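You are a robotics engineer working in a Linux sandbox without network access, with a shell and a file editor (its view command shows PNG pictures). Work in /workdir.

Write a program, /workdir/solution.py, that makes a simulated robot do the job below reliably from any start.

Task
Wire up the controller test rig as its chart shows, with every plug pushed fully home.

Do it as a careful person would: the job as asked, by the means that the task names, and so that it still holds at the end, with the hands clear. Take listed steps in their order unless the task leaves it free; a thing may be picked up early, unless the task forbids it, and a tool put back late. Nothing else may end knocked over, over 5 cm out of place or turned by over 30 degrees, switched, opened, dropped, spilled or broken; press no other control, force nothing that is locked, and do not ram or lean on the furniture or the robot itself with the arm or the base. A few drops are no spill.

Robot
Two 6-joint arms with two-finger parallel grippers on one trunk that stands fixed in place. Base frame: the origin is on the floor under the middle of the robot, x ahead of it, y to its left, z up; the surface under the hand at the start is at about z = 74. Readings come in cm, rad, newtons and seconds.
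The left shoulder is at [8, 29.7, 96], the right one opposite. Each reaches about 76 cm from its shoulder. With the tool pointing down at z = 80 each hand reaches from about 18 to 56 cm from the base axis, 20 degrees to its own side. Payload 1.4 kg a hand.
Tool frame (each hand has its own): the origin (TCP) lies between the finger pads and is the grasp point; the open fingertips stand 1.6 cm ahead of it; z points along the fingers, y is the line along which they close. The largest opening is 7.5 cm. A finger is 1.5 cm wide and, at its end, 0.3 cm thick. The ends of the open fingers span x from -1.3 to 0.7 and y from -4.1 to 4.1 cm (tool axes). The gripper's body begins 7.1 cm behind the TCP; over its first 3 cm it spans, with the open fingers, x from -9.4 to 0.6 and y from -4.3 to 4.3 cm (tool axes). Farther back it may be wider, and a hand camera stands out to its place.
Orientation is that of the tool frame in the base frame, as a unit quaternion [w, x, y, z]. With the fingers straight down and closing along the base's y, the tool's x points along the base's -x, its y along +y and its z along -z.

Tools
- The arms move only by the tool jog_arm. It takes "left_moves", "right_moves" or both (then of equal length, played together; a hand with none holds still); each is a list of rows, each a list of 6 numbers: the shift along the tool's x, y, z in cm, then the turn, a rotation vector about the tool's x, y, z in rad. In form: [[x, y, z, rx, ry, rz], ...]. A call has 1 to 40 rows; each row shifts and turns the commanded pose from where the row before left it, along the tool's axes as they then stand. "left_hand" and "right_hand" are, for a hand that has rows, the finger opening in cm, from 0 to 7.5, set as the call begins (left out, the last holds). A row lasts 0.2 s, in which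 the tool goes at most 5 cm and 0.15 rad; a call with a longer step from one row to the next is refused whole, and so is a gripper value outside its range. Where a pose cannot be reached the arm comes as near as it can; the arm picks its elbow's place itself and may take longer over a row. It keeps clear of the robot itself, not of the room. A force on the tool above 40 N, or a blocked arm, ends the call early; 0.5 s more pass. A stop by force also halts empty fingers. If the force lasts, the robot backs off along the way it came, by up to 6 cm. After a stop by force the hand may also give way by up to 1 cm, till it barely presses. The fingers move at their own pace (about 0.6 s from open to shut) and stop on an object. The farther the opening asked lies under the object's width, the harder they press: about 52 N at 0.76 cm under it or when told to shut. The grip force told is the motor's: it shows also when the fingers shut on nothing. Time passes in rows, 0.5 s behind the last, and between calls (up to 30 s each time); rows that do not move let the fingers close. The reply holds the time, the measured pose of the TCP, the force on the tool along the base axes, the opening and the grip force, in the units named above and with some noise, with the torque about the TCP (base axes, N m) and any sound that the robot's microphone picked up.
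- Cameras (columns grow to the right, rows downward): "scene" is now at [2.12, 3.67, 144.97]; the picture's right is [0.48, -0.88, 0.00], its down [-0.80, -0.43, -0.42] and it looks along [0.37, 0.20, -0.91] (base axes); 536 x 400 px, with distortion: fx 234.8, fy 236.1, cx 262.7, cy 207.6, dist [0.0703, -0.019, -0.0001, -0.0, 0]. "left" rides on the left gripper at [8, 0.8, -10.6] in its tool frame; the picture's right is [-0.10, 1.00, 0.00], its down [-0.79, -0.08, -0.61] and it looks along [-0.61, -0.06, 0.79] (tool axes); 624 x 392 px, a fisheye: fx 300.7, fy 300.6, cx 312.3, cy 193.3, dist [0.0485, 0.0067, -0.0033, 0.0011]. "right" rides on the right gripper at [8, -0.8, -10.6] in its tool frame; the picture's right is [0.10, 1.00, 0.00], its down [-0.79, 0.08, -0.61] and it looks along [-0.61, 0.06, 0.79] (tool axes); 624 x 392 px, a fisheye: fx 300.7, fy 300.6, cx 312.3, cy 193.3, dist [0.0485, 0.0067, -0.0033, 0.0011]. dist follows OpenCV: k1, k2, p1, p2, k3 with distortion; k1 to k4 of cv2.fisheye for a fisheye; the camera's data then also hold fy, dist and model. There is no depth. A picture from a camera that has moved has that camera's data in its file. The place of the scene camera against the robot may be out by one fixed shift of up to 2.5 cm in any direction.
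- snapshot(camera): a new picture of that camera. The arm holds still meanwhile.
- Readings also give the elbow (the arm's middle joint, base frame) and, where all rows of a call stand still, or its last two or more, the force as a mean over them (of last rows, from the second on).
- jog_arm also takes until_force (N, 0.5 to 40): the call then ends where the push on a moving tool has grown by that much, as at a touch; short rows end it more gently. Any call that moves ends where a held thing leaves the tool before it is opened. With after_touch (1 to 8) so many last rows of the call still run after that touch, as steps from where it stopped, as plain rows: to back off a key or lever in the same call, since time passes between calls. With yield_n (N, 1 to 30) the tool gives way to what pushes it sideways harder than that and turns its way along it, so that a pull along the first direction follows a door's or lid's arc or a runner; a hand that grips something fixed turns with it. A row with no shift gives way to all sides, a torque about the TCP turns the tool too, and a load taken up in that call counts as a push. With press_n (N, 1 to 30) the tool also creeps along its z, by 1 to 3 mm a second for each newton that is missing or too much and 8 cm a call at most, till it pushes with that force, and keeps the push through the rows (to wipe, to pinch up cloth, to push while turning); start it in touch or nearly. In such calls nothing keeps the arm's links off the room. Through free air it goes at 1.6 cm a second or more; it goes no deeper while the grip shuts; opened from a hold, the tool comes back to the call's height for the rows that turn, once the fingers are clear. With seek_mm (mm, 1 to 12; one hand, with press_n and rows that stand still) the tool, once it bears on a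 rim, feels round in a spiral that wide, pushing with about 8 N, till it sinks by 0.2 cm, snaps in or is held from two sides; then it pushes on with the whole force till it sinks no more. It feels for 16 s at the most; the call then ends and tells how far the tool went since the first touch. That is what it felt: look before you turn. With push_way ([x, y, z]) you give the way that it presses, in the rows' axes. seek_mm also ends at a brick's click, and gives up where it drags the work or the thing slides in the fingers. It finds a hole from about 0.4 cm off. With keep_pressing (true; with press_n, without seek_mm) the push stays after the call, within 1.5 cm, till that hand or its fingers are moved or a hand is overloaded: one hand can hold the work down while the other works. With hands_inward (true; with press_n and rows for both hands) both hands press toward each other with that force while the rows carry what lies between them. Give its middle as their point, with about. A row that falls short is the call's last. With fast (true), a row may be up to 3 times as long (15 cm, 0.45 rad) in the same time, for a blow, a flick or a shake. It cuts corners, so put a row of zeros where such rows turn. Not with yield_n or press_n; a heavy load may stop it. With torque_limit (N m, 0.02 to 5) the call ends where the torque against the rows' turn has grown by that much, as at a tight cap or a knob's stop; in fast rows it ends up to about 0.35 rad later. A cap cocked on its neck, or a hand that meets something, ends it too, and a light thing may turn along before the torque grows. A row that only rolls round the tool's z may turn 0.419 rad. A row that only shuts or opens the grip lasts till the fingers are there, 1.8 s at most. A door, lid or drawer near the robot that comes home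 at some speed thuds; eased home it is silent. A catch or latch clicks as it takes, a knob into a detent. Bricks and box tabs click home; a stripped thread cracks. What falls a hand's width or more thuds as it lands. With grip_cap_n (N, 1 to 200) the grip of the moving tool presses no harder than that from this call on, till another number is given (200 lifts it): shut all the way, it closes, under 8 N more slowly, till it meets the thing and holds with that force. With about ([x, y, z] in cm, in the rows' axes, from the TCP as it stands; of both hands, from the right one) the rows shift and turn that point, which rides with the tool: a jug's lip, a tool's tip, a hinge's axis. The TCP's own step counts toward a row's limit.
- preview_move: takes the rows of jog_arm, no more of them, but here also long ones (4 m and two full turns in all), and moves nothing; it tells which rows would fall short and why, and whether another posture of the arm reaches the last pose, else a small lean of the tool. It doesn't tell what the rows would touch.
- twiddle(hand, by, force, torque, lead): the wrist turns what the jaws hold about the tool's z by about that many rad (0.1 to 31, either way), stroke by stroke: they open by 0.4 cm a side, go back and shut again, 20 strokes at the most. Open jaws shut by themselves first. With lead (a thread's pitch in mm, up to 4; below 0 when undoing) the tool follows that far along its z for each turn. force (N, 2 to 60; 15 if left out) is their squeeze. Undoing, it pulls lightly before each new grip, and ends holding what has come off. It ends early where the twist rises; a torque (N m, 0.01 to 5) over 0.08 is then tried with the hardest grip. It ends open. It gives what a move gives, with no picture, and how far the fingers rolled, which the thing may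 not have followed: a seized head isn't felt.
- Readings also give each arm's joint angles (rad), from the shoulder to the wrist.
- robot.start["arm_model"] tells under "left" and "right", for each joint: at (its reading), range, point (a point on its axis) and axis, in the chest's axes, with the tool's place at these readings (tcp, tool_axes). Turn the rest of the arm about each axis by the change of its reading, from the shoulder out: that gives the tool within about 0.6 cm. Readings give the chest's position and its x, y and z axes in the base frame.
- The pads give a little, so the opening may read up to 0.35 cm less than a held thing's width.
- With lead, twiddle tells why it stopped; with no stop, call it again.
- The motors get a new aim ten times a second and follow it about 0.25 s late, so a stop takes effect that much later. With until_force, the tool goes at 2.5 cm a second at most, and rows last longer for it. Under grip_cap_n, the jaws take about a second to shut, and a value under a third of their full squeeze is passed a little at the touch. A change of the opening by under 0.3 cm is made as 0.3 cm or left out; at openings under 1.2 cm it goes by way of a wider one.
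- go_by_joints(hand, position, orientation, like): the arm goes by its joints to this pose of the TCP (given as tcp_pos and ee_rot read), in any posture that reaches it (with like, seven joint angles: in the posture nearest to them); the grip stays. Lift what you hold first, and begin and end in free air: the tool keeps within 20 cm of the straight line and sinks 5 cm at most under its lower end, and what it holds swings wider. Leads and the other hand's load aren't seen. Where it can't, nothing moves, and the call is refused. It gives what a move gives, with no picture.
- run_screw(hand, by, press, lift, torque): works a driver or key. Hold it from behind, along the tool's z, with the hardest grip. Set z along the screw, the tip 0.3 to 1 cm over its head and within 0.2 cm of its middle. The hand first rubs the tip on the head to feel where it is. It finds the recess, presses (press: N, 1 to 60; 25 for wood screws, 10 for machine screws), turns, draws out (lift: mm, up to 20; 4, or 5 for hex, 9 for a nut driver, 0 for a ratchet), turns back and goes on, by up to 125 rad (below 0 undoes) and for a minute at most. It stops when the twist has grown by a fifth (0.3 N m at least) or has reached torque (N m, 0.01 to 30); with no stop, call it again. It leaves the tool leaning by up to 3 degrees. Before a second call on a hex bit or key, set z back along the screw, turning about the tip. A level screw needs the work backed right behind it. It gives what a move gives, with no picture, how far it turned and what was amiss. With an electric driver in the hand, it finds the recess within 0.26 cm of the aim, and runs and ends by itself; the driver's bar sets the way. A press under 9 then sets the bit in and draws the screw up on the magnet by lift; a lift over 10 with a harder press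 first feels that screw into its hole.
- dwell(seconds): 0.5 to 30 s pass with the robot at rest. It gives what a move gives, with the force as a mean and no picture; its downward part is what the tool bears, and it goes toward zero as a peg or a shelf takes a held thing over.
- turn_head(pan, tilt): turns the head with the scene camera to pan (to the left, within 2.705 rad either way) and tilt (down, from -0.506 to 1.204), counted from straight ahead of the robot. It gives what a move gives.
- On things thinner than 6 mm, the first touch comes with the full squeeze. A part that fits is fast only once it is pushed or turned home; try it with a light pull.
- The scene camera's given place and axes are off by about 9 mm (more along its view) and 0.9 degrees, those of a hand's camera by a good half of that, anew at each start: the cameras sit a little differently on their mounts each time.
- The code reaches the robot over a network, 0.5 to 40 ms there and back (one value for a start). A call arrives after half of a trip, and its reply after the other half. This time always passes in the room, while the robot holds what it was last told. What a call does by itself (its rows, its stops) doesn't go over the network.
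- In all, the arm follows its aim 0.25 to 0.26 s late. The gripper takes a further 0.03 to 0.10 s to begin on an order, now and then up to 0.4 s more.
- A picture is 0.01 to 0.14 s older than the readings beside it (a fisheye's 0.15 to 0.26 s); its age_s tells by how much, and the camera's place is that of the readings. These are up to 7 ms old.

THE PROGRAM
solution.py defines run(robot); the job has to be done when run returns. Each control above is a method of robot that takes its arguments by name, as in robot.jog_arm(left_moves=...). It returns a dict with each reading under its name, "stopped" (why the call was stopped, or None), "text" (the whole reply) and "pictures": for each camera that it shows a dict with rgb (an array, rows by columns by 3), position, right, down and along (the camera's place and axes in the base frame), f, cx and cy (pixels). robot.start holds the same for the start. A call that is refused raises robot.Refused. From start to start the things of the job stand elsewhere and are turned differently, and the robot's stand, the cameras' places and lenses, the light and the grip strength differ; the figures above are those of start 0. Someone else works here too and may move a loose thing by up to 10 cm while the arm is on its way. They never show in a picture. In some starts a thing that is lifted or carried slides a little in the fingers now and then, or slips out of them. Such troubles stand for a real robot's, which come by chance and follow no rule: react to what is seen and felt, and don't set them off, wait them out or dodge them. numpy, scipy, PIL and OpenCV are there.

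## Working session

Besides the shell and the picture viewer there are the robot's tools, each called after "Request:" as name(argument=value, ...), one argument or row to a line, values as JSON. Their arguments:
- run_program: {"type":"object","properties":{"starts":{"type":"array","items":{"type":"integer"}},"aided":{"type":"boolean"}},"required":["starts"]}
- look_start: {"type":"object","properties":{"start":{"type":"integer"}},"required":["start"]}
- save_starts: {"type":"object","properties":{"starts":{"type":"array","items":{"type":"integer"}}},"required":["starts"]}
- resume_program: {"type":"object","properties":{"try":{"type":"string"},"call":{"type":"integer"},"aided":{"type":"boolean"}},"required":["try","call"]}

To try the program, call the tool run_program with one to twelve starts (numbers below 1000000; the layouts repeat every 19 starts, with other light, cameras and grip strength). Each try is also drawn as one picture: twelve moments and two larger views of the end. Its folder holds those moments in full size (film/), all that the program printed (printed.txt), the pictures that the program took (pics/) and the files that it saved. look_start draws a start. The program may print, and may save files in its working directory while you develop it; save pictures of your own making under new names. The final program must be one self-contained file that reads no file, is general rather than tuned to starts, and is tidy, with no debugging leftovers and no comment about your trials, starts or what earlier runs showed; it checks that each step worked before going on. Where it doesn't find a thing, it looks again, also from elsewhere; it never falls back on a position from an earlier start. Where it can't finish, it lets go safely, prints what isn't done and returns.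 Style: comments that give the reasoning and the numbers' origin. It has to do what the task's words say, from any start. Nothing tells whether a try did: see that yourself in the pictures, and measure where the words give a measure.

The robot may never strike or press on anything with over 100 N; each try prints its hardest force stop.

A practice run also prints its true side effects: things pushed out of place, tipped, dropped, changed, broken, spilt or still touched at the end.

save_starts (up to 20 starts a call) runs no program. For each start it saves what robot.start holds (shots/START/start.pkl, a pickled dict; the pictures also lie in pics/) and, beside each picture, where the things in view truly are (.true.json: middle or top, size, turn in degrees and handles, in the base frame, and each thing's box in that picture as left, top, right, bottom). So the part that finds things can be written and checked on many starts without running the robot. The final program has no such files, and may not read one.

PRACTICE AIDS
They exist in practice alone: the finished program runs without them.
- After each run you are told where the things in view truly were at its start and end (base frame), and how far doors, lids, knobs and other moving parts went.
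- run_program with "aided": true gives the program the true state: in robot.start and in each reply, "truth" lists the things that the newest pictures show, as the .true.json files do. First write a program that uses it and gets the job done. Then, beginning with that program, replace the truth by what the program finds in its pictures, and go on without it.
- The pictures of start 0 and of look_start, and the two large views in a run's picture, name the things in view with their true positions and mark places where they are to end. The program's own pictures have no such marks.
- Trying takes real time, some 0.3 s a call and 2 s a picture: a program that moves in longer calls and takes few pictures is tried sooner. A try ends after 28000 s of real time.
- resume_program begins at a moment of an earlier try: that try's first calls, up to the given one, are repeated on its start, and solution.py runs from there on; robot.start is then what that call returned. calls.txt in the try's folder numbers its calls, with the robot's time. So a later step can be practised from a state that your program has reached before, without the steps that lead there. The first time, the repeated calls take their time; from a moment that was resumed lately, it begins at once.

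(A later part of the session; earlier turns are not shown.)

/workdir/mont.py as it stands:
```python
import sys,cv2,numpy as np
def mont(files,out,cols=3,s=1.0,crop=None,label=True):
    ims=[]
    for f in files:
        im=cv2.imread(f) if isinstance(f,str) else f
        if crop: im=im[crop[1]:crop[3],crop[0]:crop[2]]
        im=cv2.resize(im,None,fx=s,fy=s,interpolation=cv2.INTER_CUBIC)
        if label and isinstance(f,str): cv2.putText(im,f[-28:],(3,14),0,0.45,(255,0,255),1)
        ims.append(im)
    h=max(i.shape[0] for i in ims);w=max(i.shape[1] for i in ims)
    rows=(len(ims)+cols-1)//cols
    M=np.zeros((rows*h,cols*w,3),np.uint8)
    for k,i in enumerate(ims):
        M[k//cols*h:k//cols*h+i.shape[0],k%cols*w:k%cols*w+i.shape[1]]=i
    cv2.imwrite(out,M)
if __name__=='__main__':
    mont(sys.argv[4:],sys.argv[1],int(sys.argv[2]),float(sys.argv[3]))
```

View /workdir/v/a.png

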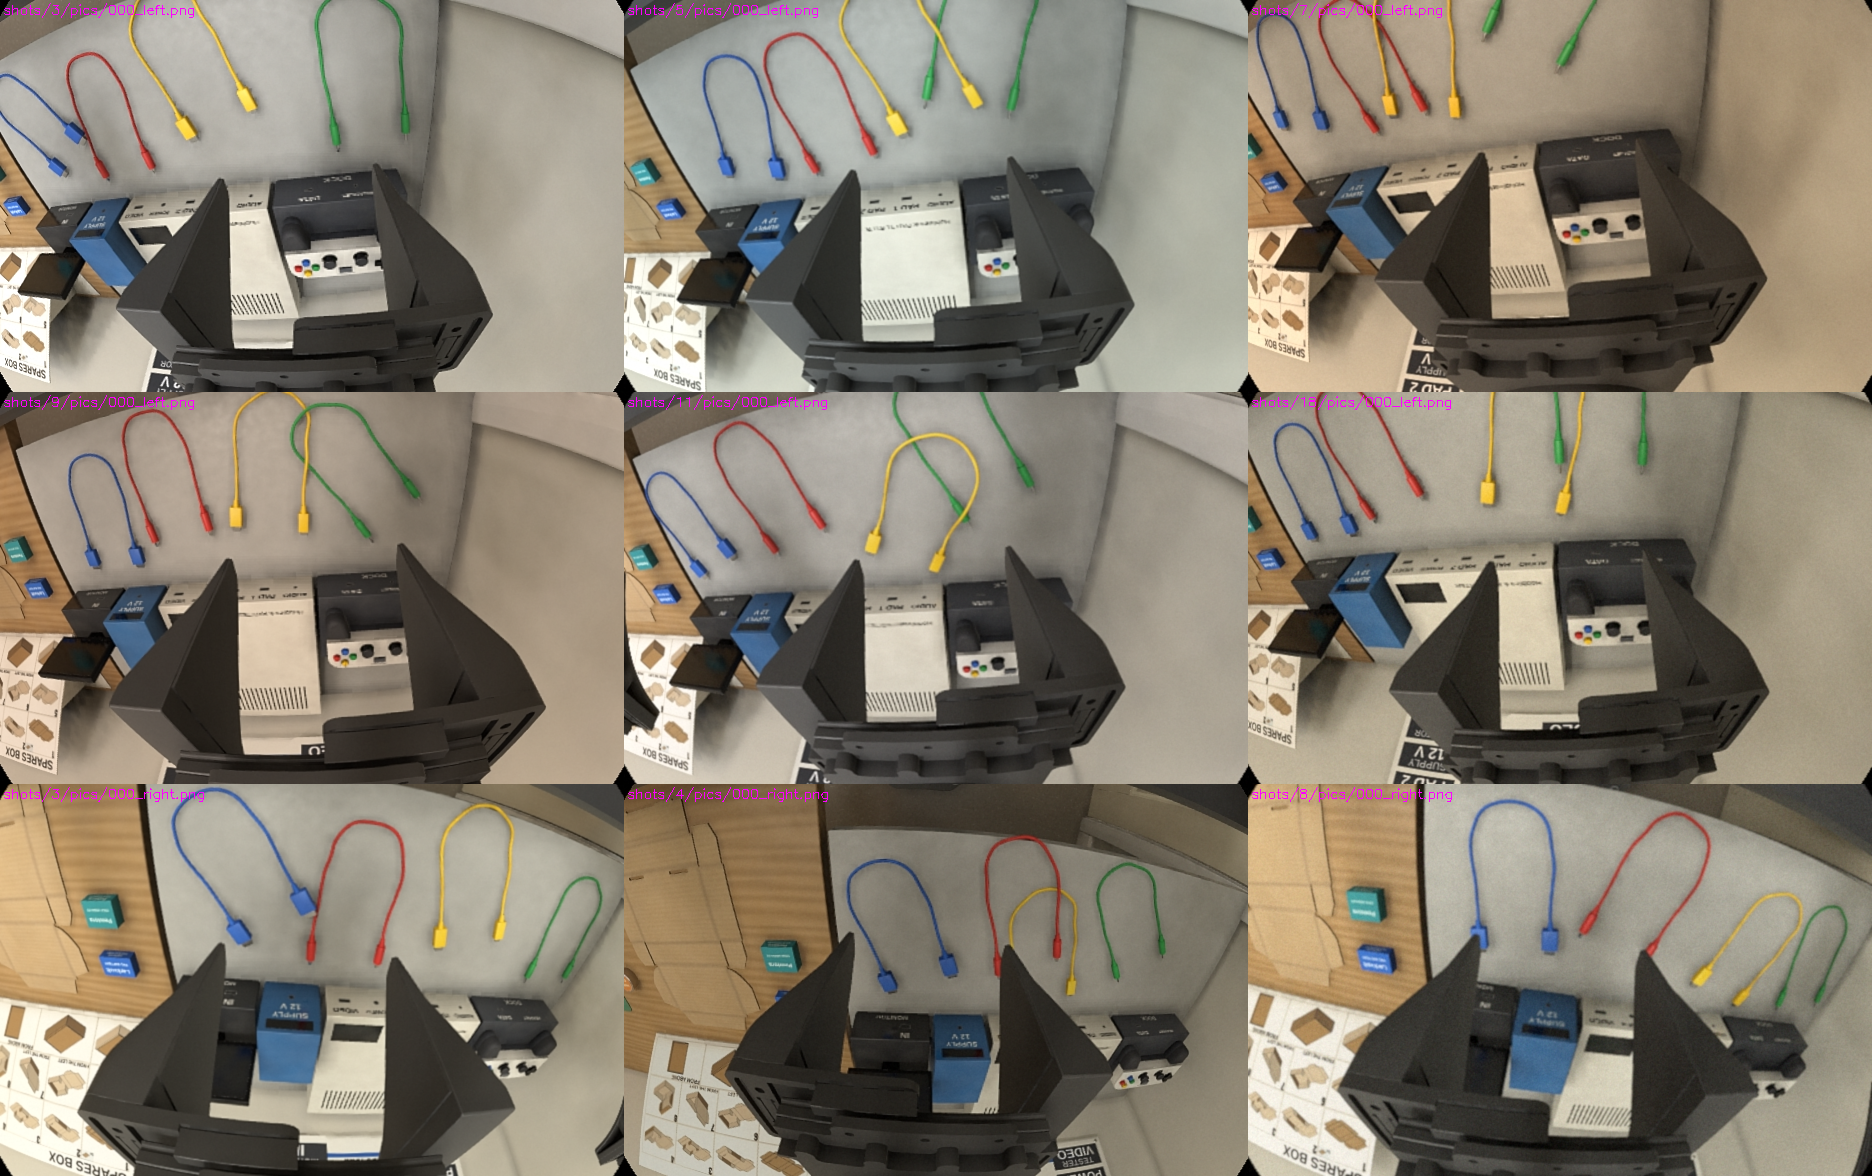

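```bash
cd /workdir; cat > base0.py <<'E'
import numpy as np, cv2, pickle, time
from scipy.spatial.transform import Rotation as Rot
np.set_printoptions(precision=2,suppress=True,linewidth=170)
DOWN=np.array([[-1.,0,0],[0,1,0],[0,0,-1]])
def ori(pitch=0,yaw=0,roll=0):
    return Rot.from_euler('ZXY',[yaw,roll,-pitch],degrees=True).as_matrix()@DOWN
def q2R(q): return Rot.from_quat([q[1],q[2],q[3],q[0]]).as_matrix()
class Rig:
    def __init__(s,robot):
        s.r=robot; s.last=robot.start; s.n=0
        s.cmd={h:s.pose(h) for h in('left','right')}
    def pose(s,h): return np.array(s.last[h+'_tcp_pos']),q2R(s.last[h+'_ee_rot'])
    def rows(s,h,p,R,step=4.5,turn=0.14,n=None):
        p0,R0=s.cmd[h]
        rv=Rot.from_matrix(R0.T@R).as_rotvec()
        n=n or int(max(1,np.ceil(np.linalg.norm(p-p0)/step),np.ceil(np.linalg.norm(rv)/turn)))
        out=[];Rk=R0
        for k in range(n):
            out.append([*map(float,Rk.T@(p-p0)/n),*map(float,rv/n)]); Rk=Rk@Rot.from_rotvec(rv/n).as_matrix()
        return out
    def go(s,h,p,R,grip=None,step=4.5,still=0,**kw):
        p=np.array(p,float)
        a={h+'_moves':s.rows(h,p,R,step)+[[0.]*6]*still}
        if grip is not None:a[h+'_hand']=grip
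        s.last=s.r.jog_arm(**a,**kw); s.cmd[h]=(p,R)
        pm,Rm=s.pose(h)
        print(h,'go',p,'err',pm-p,'rot',np.degrees(Rot.from_matrix(Rm@R.T).as_rotvec()),'F',s.last[h+'_ft_force'],'gap',s.last[h+'_finger_gap'],s.last['stopped'],list(s.last.get('pictures',{})),'t',s.last['clock'])
        return s.last
    def snap(s,c,tag=''):
        r=s.r.snapshot(camera=c); s.n+=1
        pickle.dump(r,open(f'snap{s.n:03d}_{c}{tag}.pkl','wb'))
        return r
E
cat base0.py > solution.py; cat >> solution.py <<'E'
def run(robot):
    g=Rig(robot)
    t=time.time()
    r=g.go('right',[32,-12,92],ori(25))
    print(r['text']); print(r.keys()); print(time.time()-t)
    r=g.go('left',[34,32,90],ori(25))
    t=time.time();r=g.snap('left');print(time.time()-t); print(r['text'],r.keys()); print(r.get('truth'))
    g.snap('right')
    print(robot.turn_head(pan=0.3,tilt=0.9)['text'])
    g.snap('scene')
    g.go('left',[43,33,81],ori(25)); g.snap('left')
    g.go('left',[43,20,81],ori(25)); g.snap('left')
    g.go('left',[43,10,81],ori(25)); g.snap('left')
    g.go('left',[34,32,90],ori(25))
    g.go('right',[43,-8,81],ori(25)); g.snap('right')
    g.go('right',[43,4,81],ori(25)); g.snap('right')
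    g.snap('scene')
    g.go('right',[38,-4,80],ori(0)); g.snap('right')
    print(g.snap('right').get('truth'))
E
```

```text
(no output)
```

Request:
run_program(
  starts=[8],
  aided=true,
)

```text
start 8: the program ran to its end; ended at 13 s after 21 calls; force stops 0; side effects: none; picture: runs/003_start8/film.png
truly, at the start (base frame, cm): green lead middle [31.2, 38.5, 74.2]; green audio plug middle [41.0, 45.5, 74.5], turned -77.0 degrees; green audio plug middle [43.1, 36.6, 74.5], turned -77.0 degrees; yellow lead middle [32.1, 26.6, 74.2]; yellow slim data plug middle [43.7, 27.9, 74.5], turned -107.0 degrees; yellow wide data plug middle [41.2, 19.0, 74.5], turned -107.0 degrees; red lead middle [27.3, 8.6, 74.2]; red barrel plug middle [39.1, 9.8, 74.6], turned -107.0 degrees; red barrel plug middle [36.3, 1.0, 74.6], turned -107.0 degrees; blue lead middle [29.2, -9.1, 74.2]; blue video plug middle [39.5, -3.2, 74.6], turned -83.0 degrees; blue video plug middle [40.6, -12.3, 74.6], turned -83.0 degrees; door lever middle [8.9, 52.2, 102.1], turned to -0.0 degrees (shut 0.0, open 40.0); stick module carton middle [37.0, -28.6, 75.0], turned -90.0 degrees; battery carton middle [46.0, -28.6, 74.9], turned -90.0 degrees; spares box left side middle [29.0, -37.2, 74.1], turned to 0.0 degrees (shut 90.0, open 0.0)
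truly, at the end (base frame, cm): green lead middle [31.2, 38.5, 74.2]; green audio plug middle [41.0, 45.5, 74.5], turned -77.0 degrees; green audio plug middle [43.1, 36.6, 74.5], turned -77.0 degrees; yellow lead middle [32.1, 26.6, 74.2]; yellow slim data plug middle [43.7, 27.9, 74.5], turned -107.0 degrees; yellow wide data plug middle [41.2, 19.0, 74.5], turned -107.0 degrees; red lead middle [27.3, 8.6, 74.2]; red barrel plug middle [39.1, 9.8, 74.6], turned -107.0 degrees; red barrel plug middle [36.3, 1.0, 74.6], turned -107.0 degrees; blue lead middle [29.2, -9.1, 74.2]; blue video plug middle [39.5, -3.2, 74.6], turned -83.0 degrees; blue video plug middle [40.6, -12.3, 74.6], turned -83.0 degrees; stick module carton middle [37.0, -28.6, 75.0], turned -90.0 degrees; battery carton middle [46.0, -28.6, 74.9], turned -90.0 degrees; spares box left back ear middle [37.3, -37.2, 74.1], turned to 0.0 degrees (shut 90.0, open 0.0); spares box left side middle [29.0, -37.2, 74.1], turned to 0.0 degrees (shut 90.0, open 0.0)
truly, parts that move: door lever turns from 0 (shut) to 40 (open) degrees: -0 at the start, -0 to -0 on the way, -0 at the end; spares box left side turns from 90 (shut) to 0 (open) degrees: 0 at the start, 0 to 0 on the way, 0 at the end; spares box left back ear turns from 90 (shut) to 0 (open) degrees: 0 at the start, 0 to 0 on the way, 0 at the end; spares box left lid wing turns from 90 (shut) to 0 (open) degrees: 0 at the start, 0 to 0 on the way, 0 at the end; spares box back wall turns from 90 (shut) to 0 (open) degrees: -0 at the start, -0 to -0 on the way, -0 at the end
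 gap 7.51 None [] t 13.2
[{'name': 'green lead', 'centre': [31.2, 38.5, 74.2], 'corners': [[26.8, 34.1, 74.2], [40.3, 35.9, 74.5], [38.2, 44.9, 74.5], [26.4, 41.3, 74.2]], 'top_z': 74.5}, {'name': 'green audio plug', 'centre': [41.0, 45.5, 74.5], 'size': [1.1, 1.1, 4.2], 'yaw': -77.0, 'tilt': 90, 'foot_top_z': [74.0, 75.1]}, {'name': 'green audio plug', 'centre': [43.1, 36.6, 74.5], 'size': [1.1, 1.1, 4.2], 'yaw': -77.0, 'tilt': 90, 'foot_top_z': [74.0, 75.1]}, {'name': 'yellow lead', 'centre': [32.1, 26.6, 74.2], 'corners': [[38.6, 19.8, 74.5], [41.3, 28.6, 74.5], [28.0, 31.1, 74.2], [26.8, 24.4, 74.2]], 'top_z': 74.5}, {'name': 'yellow slim data plug', 'centre': [43.7, 27.9, 74.5], 'size': [1.4, 1.0, 3.4], 'yaw': -107.0, 'tilt': 90, 'foot_top_z': [74.0, 75.0]}, {'name': 'yellow wide data plug', 'centre': [41.2, 19.0, 74.5], 'size': [1.7, 1.1, 3.7], 'yaw': -107.0, 'tilt': 90, 'foot_top_z': [74.0, 75.1]}, {'name': 'red lead', 'centre': [27.3, 8.6, 74.2], 'corners': [[33.8, 1.8, 74.6], [36.5, 10.6, 74.6], [22.8, 12.8, 74.2], [21.0, 7.6, 74.2]], 'top_z': 74.6}, {'name': 'red barrel plug', 'centre': [39.1, 9.8, 74.6], 'size': [1.2, 1.2, 3.8], 'yaw': -107.0, 'tilt': 90, 'foot_top_z': [74.0, 75.2]}, {'name': 'red barrel plug', 'centre': [36.3, 1.0, 74.6], 'size': [1.2, 1.2, 3.8], 'yaw': -107.0, 'tilt': 90, 'foot_top_z': [74.0, 75.2]}, {'name': 'blue lead', 'centre': [29.2, -9.1, 74.2], 'corners': [[24.2, -12.9, 74.2], [37.9, -12.6, 74.6], [36.8, -3.5, 74.6], [24.1, -6.3, 74.2]], 'top_z': 74.6}, {'name': 'blue video plug', 'centre': [39.5, -3.2, 74.6], 'size': [2.1, 1.2, 3.7], 'yaw': -83.0, 'tilt': 90, 'foot_top_z': [74.0, 75.2]}, {'name': 'blue video plug', 'centre': [40.6, -12.3, 74.6], 'size': [2.1, 1.2, 3.7], 'yaw': -83.0, 'tilt': 90, 'foot_top_z': [74.0, 75.2]}, {'name':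 'stick module carton', 'centre': [37.0, -28.6, 75.0], 'size': [5.0, 4.2, 2.0], 'yaw': -90.0, 'tilt': 0, 'foot_top_z': [74.0, 76.0]}, {'name': 'battery carton', 'centre': [46.0, -28.6, 74.9], 'size': [5.6, 3.6, 1.8], 'yaw': -90.0, 'tilt': 0, 'foot_top_z': [74.0, 75.8]}, {'name': 'spares box left back ear', 'centre': [37.3, -37.2, 74.1], 'handles': [[39.1, -38.1, 74.1]], 'moves': 'turns', 'axis': [0.0, -1.0, 0.0], 'pivot': [34.9, -37.1, 74.1], 'now': 0.0, 'shut_open': [90.0, 0.0]}, {'name': 'spares box left lid wing', 'centre': [45.4, -38.2, 74.1], 'handles': [[46.4, -37.1, 74.1]], 'moves': 'turns', 'axis': [1.0, 0.0, 0.0], 'pivot': [45.2, -39.8, 74.1], 'now': 0.0, 'shut_open': [90.0, 0.0]}]
```

```bash
cd /workdir; ls runs/003_start8 runs/003_start8/*/; cut -c1-400 runs/003_start8/printed.txt; cat runs/003_start8/calls.txt | cut -c1-200; python3 -c "
from mont import *
import glob
f=sorted(glob.glob('runs/003_start8/pics/*.png'));print(f)
mont([x for x in f if not '000_' in x][:9],'v/a.png',3,1.0)
"
```

```text
runs/003_start8:
calls.txt
film
film.png
pics
printed.txt
snap001_left.pkl
snap002_right.pkl
snap003_scene.pkl
snap004_left.pkl
snap005_left.pkl
snap006_left.pkl
snap007_right.pkl
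snap008_right.pkl
snap009_scene.pkl
snap010_right.pkl
snap011_right.pkl
solution.py

runs/003_start8/film/:
00_0s.png
01_0s.png
02_4s.png
03_4s.png
04_4s.png
05_9s.png
06_9s.png
07_12s.png
08_12s.png
09_12s.png
10_13s.png
11_13s.png

runs/003_start8/pics/:
000_left.json
000_left.png
000_right.json
000_right.png
000_scene.json
000_scene.png
003_left.json
003_left.png
004_right.json
004_right.png
006_scene.json
006_scene.png
008_left.json
008_left.png
010_left.json
010_left.png
012_left.json
012_left.png
016_right.json
016_right.png
018_right.json
018_right.png
019_scene.json
019_scene.png
021_right.json
021_right.png
022_right.json
022_right.png
right go [ 32. -12.  92.] err [-0.55  0.    0.05] rot [-0.01  1.21 -0.47] F [2.1, 2.0, 1.1] gap 7.51 None [] t 1.5
clock: 1.5
left_tcp_pos: [30.86, 24.88, 101.87]
left_ee_rot: [0.004, 0.004, 1.0, -0.001]
left_ft_force: [0.3, 0.0, -0.1]
left_wrist_torque: [0.0, 0.0, -0.02]
left_finger_gap: 7.51
left_grip_force: 0.1
left_joint angles: [0.175, 0.096, 0.0, 1.569, 1.468, 1.571, 0.166]
left_elbow: [10.5, 29.21, 122.28]
right_tcp_pos: [31.45, -12.0, 92.05]
right_ee_rot: [0.206, 0.004, 0.978, -0.001]
right_ft_force: [2.1, 2.0, 1.1]
right_wrist_torque: [0.01, 0.04, -0.04]
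right_finger_gap: 7.51
right_grip_force: 0.0
right_joint angles: [0.668, 0.009, 0.0, 2.056, 0.745, 1.827, 0.635]
right_elbow: [7.7, -28.61, 122.4]
right joints allow a turn about the tool's z of: [1.396, -2.793]
chest position: [-0.0, -0.01, 96.01]
chest axes: [[1.0, 0.0, 0.0], [0.0, 1.0, 0.0], [0.0, 0.0, 1.0]]
head pan, tilt: [0.356, 1.077]
dict_keys(['stopped', 'text', 'clock', 'left_tcp_pos', 'left_ee_rot', 'left_ft_force', 'left_wrist_torque', 'left_finger_gap', 'left_grip_force', 'left_joint angles', 'left_elbow', 'right_tcp_pos', 'right_ee_rot', 'right_ft_force', 'right_wrist_torque', 'right_finger_gap', 'right_grip_force', 'right_joint angles', 'right_elbow', "right joints allow a turn about the tool's z of", 'chest position', 
0.3617556095123291
left go [34. 32. 90.] err [-0.59  0.05 -0.32] rot [0.14 2.04 0.97] F [2.2, -0.3, 1.2] gap 7.51 None [] t 3.0
0.6682262420654297
taken dict_keys(['stopped', 'text', 'taken', 'truth', 'pictures'])
[{'name': 'green lead', 'centre': [31.2, 38.5, 74.2], 'corners': [[26.8, 34.1, 74.2], [40.3, 35.9, 74.5], [38.2, 44.9, 74.5], [26.4, 41.3, 74.2]], 'top_z': 74.5}, {'name': 'green audio plug', 'centre': [41.0, 45.5, 74.5], 'size': [1.1, 1.1, 4.2], 'yaw': -77.0, 'tilt': 90, 'foot_top_z': [74.0, 75.1]}, {'name': 'green audio plug', 'centre': [43.1, 36.6, 74.5], 'size': [1.1, 1.1, 4.2], 'yaw': -77.0, 
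clock: 4.2
left_tcp_pos: [33.92, 32.02, 89.8]
left_ee_rot: [0.21, -0.003, 0.978, 0.001]
left_ft_force: [2.6, -0.4, 0.0]
left_wrist_torque: [0.01, 0.06, 0.02]
left_finger_gap: 7.51
left_grip_force: 0.1
left_joint angles: [-0.08, -0.136, 0.0, 2.297, 0.557, 1.541, -0.068]
left_elbow: [4.39, 29.89, 122.2]
right_tcp_pos: [31.69, -11.98, 92.09]
right_ee_rot: [0.211, 0.002, 0.977, 0.0]
right_ft_force: [1.4, 1.0, -0.5]
right_wrist_torque: [-0.01, 0.05, -0.02]
right_finger_gap: 7.51
right_grip_force: 0.1
right_joint angles: [0.668, 0.007, 0.0, 2.059, 0.733, 1.831, 0.628]
right_elbow: [7.7, -28.61, 122.4]
chest position: [-0.0, -0.01, 96.01]
chest axes: [[1.0, 0.0, 0.0], [0.0, 1.0, 0.0], [0.0, 0.0, 1.0]]
head pan, tilt: [0.298, 0.902]
left go [43. 33. 81.] err [-0.52  0.02 -0.2 ] rot [-0.1   1.21  0.45] F [-0.6, -0.4, 0.5] gap 7.51 None [] t 5.3
left go [43. 20. 81.] err [ 0.08 -0.77  0.13] rot [-0.61 -0.65 -2.01] F [-2.5, -0.5, 1.0] gap 7.51 None [] t 6.5
left go [43. 10. 81.] err [ 0.15 -0.45  0.15] rot [-0.87 -0.77 -1.37] F [-2.9, 1.5, 0.2] gap 7.51 None [] t 7.6
left go [34. 32. 90.] err [ 0.66  0.26 -0.27] rot [ 0.3  -1.24  1.83] F [0.8, 0.0, -1.2] gap 7.51 None [] t 9.4
right go [43. -8. 81.] err [ 0.03 -0.15  0.1 ] rot [-0.52  0.18 -0.82] F [-1.8, -0.1, 0.1] gap 7.51 None [] t 10.7
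right go [43.  4. 81.] err [0.48 0.65 0.52] rot [ 1.48 -1.13  1.27] F [-3.0, -2.3, -0.1] gap 7.51 None [] t 11.9
right go [38. -4. 80.] err [0.63 0.28 0.15] rot [-0.23 -1.72 -1.03] F [-1.0, -1.7, 0.2] gap 7.51 None [] t 13.2
[{'name': 'green lead', 'centre': [31.2, 38.5, 74.2], 'corners': [[26.8, 34.1, 74.2], [40.3, 35.9, 74.5], [38.2, 44.9, 74.5], [26.4, 41.3, 74.2]], 'top_z': 74.5}, {'name': 'green audio plug', 'centre': [41.0, 45.5, 74.5], 'size': [1.1, 1.1, 4.2], 'yaw': -77.0, 'tilt': 90, 'foot_top_z': [74.0, 75.1]}, {'name': 'green audio plug', 'centre': [43.1, 36.6, 74.5], 'size': [1.1, 1.1, 4.2], 'yaw': -77.0, 
1 1.5 s jog_arm
2 3.0 s jog_arm
3 3.0 s snapshot
4 3.0 s snapshot
5 4.2 s turn_head
6 4.2 s snapshot
7 5.3 s jog_arm
8 5.3 s snapshot
9 6.5 s jog_arm
10 6.5 s snapshot
11 7.6 s jog_arm
12 7.7 s snapshot
13 9.4 s jog_arm
14 10.7 s jog_arm
15 10.7 s snapshot
16 11.9 s jog_arm
17 11.9 s snapshot
18 11.9 s snapshot
19 13.2 s jog_arm
20 13.3 s snapshot
21 13.3 s snapshot
['runs/003_start8/pics/000_left.png', 'runs/003_start8/pics/000_right.png', 'runs/003_start8/pics/000_scene.png', 'runs/003_start8/pics/003_left.png', 'runs/003_start8/pics/004_right.png', 'runs/003_start8/pics/006_scene.png', 'runs/003_start8/pics/008_left.png', 'runs/003_start8/pics/010_left.png', 'runs/003_start8/pics/012_left.png', 'runs/003_start8/pics/016_right.png', 'runs/003_start8/pics/018_right.png', 'runs/003_start8/pics/019_scene.png', 'runs/003_start8/pics/021_right.png', 'runs/003_start8/pics/022_right.png']
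```

View /workdir/v/a.png

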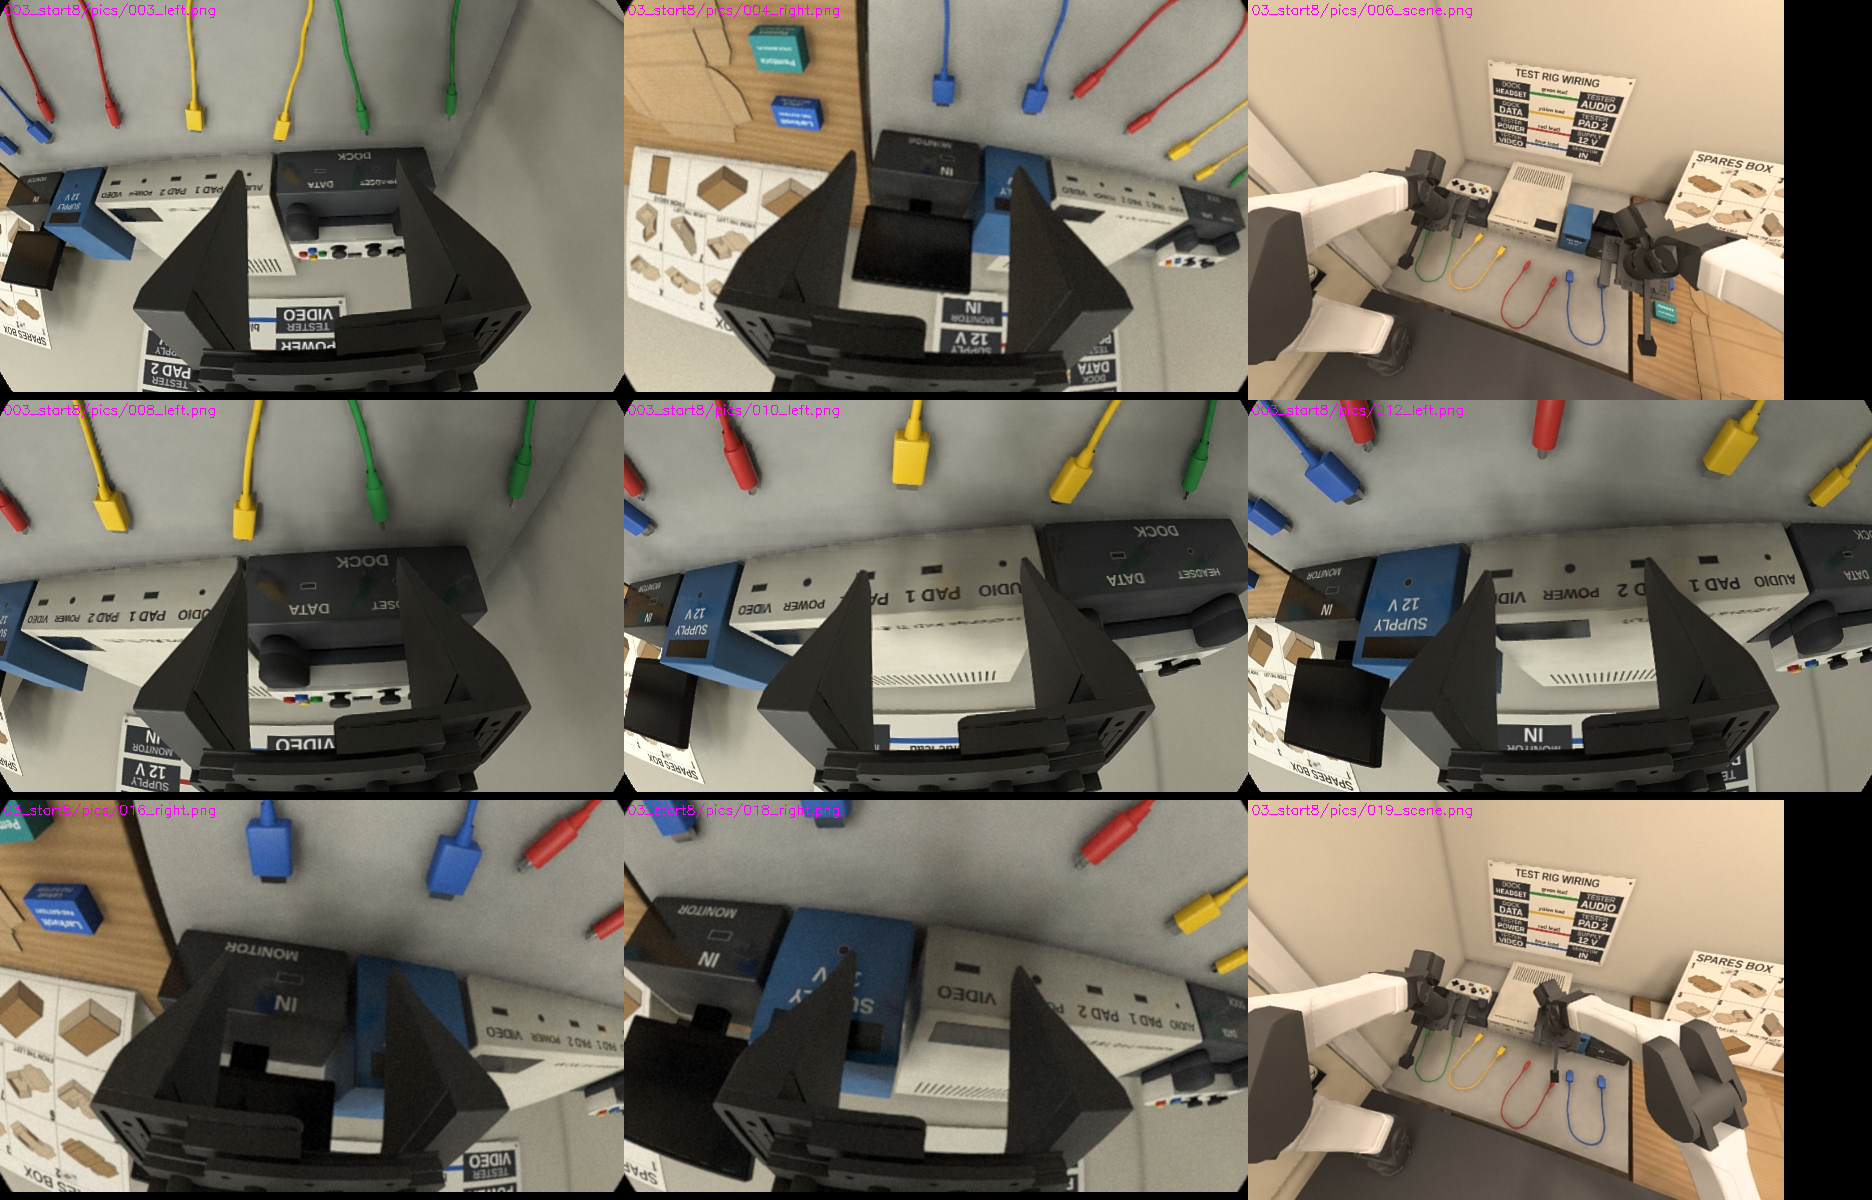

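```bash
cd /workdir; python3 -c "
from mont import *
ims=[cv2.imread(f'runs/003_start8/pics/{n}.png')[:260][::-1,::-1].copy() for n in ['010_left','012_left','016_right']]
mont(ims,'v/a.png',1,2.5)
"
```

```text
(no output)
```

View /workdir/v/a.png

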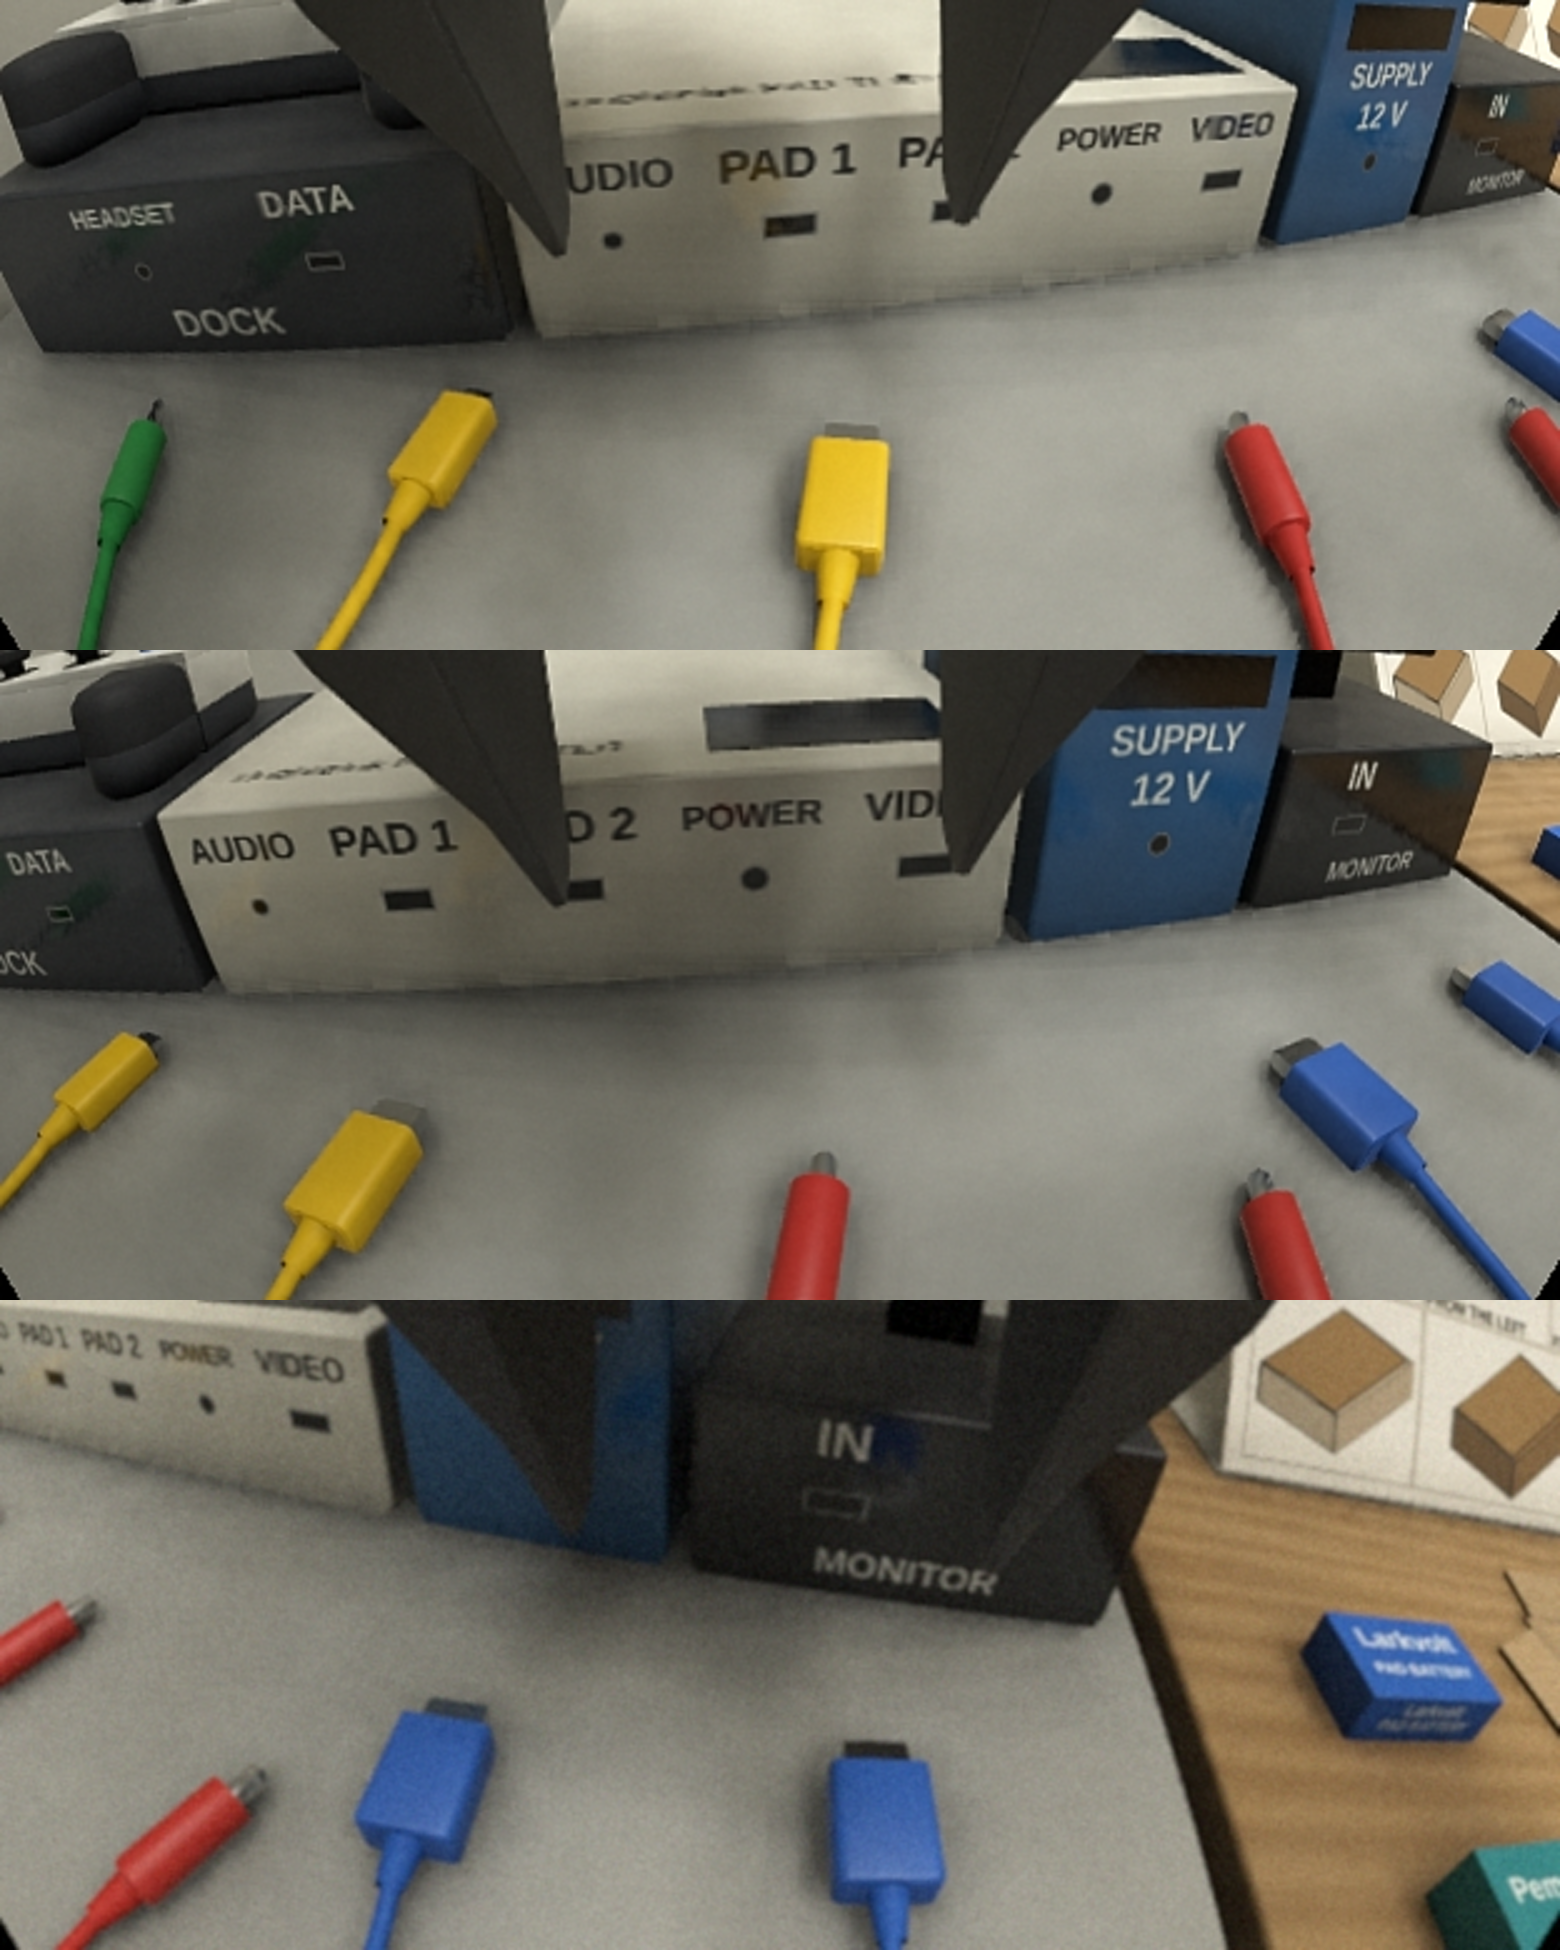

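```bash
cd /workdir; python3 - <<'E'
import pickle,numpy as np,cv2
from base0 import *
for i in range(19):
    d=pickle.load(open(f'shots/{i}/start.pkl','rb'))
    o=[]
    for h in('left','right'):
        p=d['pictures'][h];R=q2R(d[h+'_ee_rot'])
        g=cv2.cvtColor(p['rgb'],cv2.COLOR_RGB2GRAY).astype(float)
        hp=g-cv2.GaussianBlur(g,(0,0),1.0)
        o+=[R.T@(p['position']-d[h+'_tcp_pos']),R.T@p['along'],round(g.mean()),round(np.median(abs(hp)),2),round(np.percentile(abs(hp),99),1)]
    print(i,*o)
E
cat base0.py > solution.py; cat >> solution.py <<'E'
def run(robot):
    g=Rig(robot)
    g.go('right',[32,-22,95],ori(25))
    g.go('left',[34,32,90],ori(25))
    for y,x,z,pi,ya in [(36,44,81,30,0),(30,40,84,30,-15),(26,46,80,30,0),(22,38,82,25,15),(18,45,80,33,0),(14,36,86,25,0),(10,45,80,30,-10),(6,42,84,20,-15),(2,45,80,30,0),(-4,44,81,30,-10),(12,42,90,10,-10),(25,42,90,10,0)]:
        g.go('left',[x,y,z],ori(pi,ya),still=2); g.snap('left')
    g.go('left',[36,36,92],ori(25))
    for y,x,z,pi,ya in [(-14,44,81,30,0),(-9,46,80,30,0),(-5,38,84,25,10),(0,46,80,30,0),(4,40,82,30,-15),(8,45,80,33,10),(14,42,84,25,15),(-4,42,90,10,0)]:
        g.go('right',[x,y,z],ori(pi,ya),still=2); g.snap('right')
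    g.go('right',[36,-8,92],ori(0,0),grip=1.5,still=3)
    g.go('left',[36,14,94],ori(35,-80),still=2); g.snap('left'); g.snap('right');g.snap('scene')
    g.go('left',[36,10,96],ori(45,-90),still=2); g.snap('left')
E
```

```text
0 [  7.9    0.73 -10.7 ] [-0.61 -0.06  0.79] 123 0.5 12.1 [  7.98  -0.91 -10.55] [-0.61  0.06  0.79] 149 0.66 30.2
1 [  7.9    0.82 -10.69] [-0.61 -0.06  0.79] 101 1.42 21.0 [  7.84  -0.84 -10.54] [-0.61  0.06  0.79] 112 1.02 16.0
2 [  7.92   0.78 -10.65] [-0.61 -0.06  0.79] 105 0.64 17.9 [  7.87  -0.89 -10.54] [-0.61  0.06  0.79] 118 1.26 34.5
3 [  7.86   0.74 -10.67] [-0.61 -0.06  0.79] 138 0.62 30.8 [  7.9   -0.89 -10.55] [-0.61  0.06  0.79] 137 0.64 21.9
4 [  7.88   0.79 -10.67] [-0.61 -0.06  0.79] 117 0.65 25.5 [  7.89  -0.86 -10.56] [-0.61  0.06  0.79] 97 0.86 20.0
5 [  7.89   0.79 -10.67] [-0.61 -0.06  0.79] 139 0.6 21.6 [  7.87  -0.87 -10.55] [-0.61  0.06  0.79] 133 0.8 21.2
6 [  7.87   0.73 -10.67] [-0.61 -0.06  0.79] 136 1.5 30.8 [  7.95  -0.88 -10.57] [-0.61  0.06  0.79] 143 0.81 25.9
7 [  8.01   0.84 -10.65] [-0.61 -0.06  0.79] 121 0.92 21.5 [  7.96  -0.69 -10.58] [-0.61  0.06  0.79] 115 0.83 15.6
8 [  7.92   0.87 -10.68] [-0.61 -0.06  0.79] 130 0.75 31.7 [  7.84  -0.77 -10.53] [-0.61  0.06  0.79] 130 1.41 14.5
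9 [  8.01   0.77 -10.72] [-0.61 -0.06  0.79] 121 0.55 24.5 [  8.08  -0.74 -10.51] [-0.61  0.06  0.79] 140 1.53 19.7
10 [  7.89   0.72 -10.7 ] [-0.61 -0.06  0.79] 132 0.55 14.5 [  8.02  -0.88 -10.54] [-0.61  0.06  0.79] 137 1.05 12.5
11 [  7.91   0.74 -10.69] [-0.61 -0.06  0.79] 130 0.75 20.5 [  8.    -0.85 -10.56] [-0.61  0.06  0.79] 131 1.32 18.6
12 [  7.94   0.67 -10.69] [-0.61 -0.06  0.79] 126 1.16 21.3 [  8.06  -0.84 -10.54] [-0.61  0.06  0.79] 114 0.64 19.6
13 [  7.94   0.73 -10.67] [-0.61 -0.06  0.79] 128 0.58 25.5 [  8.03  -0.83 -10.54] [-0.61  0.06  0.79] 113 1.05 19.0
14 [  7.91   0.7  -10.68] [-0.61 -0.06  0.79] 98 1.09 11.2 [  8.    -0.91 -10.58] [-0.61  0.06  0.79] 119 0.95 17.8
15 [  7.96   0.69 -10.67] [-0.61 -0.06  0.79] 121 0.56 16.7 [  8.03  -0.85 -10.53] [-0.61  0.06  0.79] 127 1.28 22.4
16 [  7.91   0.81 -10.68] [-0.61 -0.06  0.79] 137 1.04 30.3 [  7.85  -0.79 -10.56] [-0.61  0.06  0.79] 136 0.93 16.4
17 [  7.97   0.74 -10.71] [-0.61 -0.06  0.79] 112 0.59 12.0 [  8.07  -0.75 -10.53] [-0.61  0.06  0.79] 116 0.92 22.6
18 [  8.03   0.73 -10.69] [-0.61 -0.06  0.79] 124 1.18 21.3 [  8.06  -0.74 -10.55] [-0.61  0.06  0.79] 112 1.37 24.3
```

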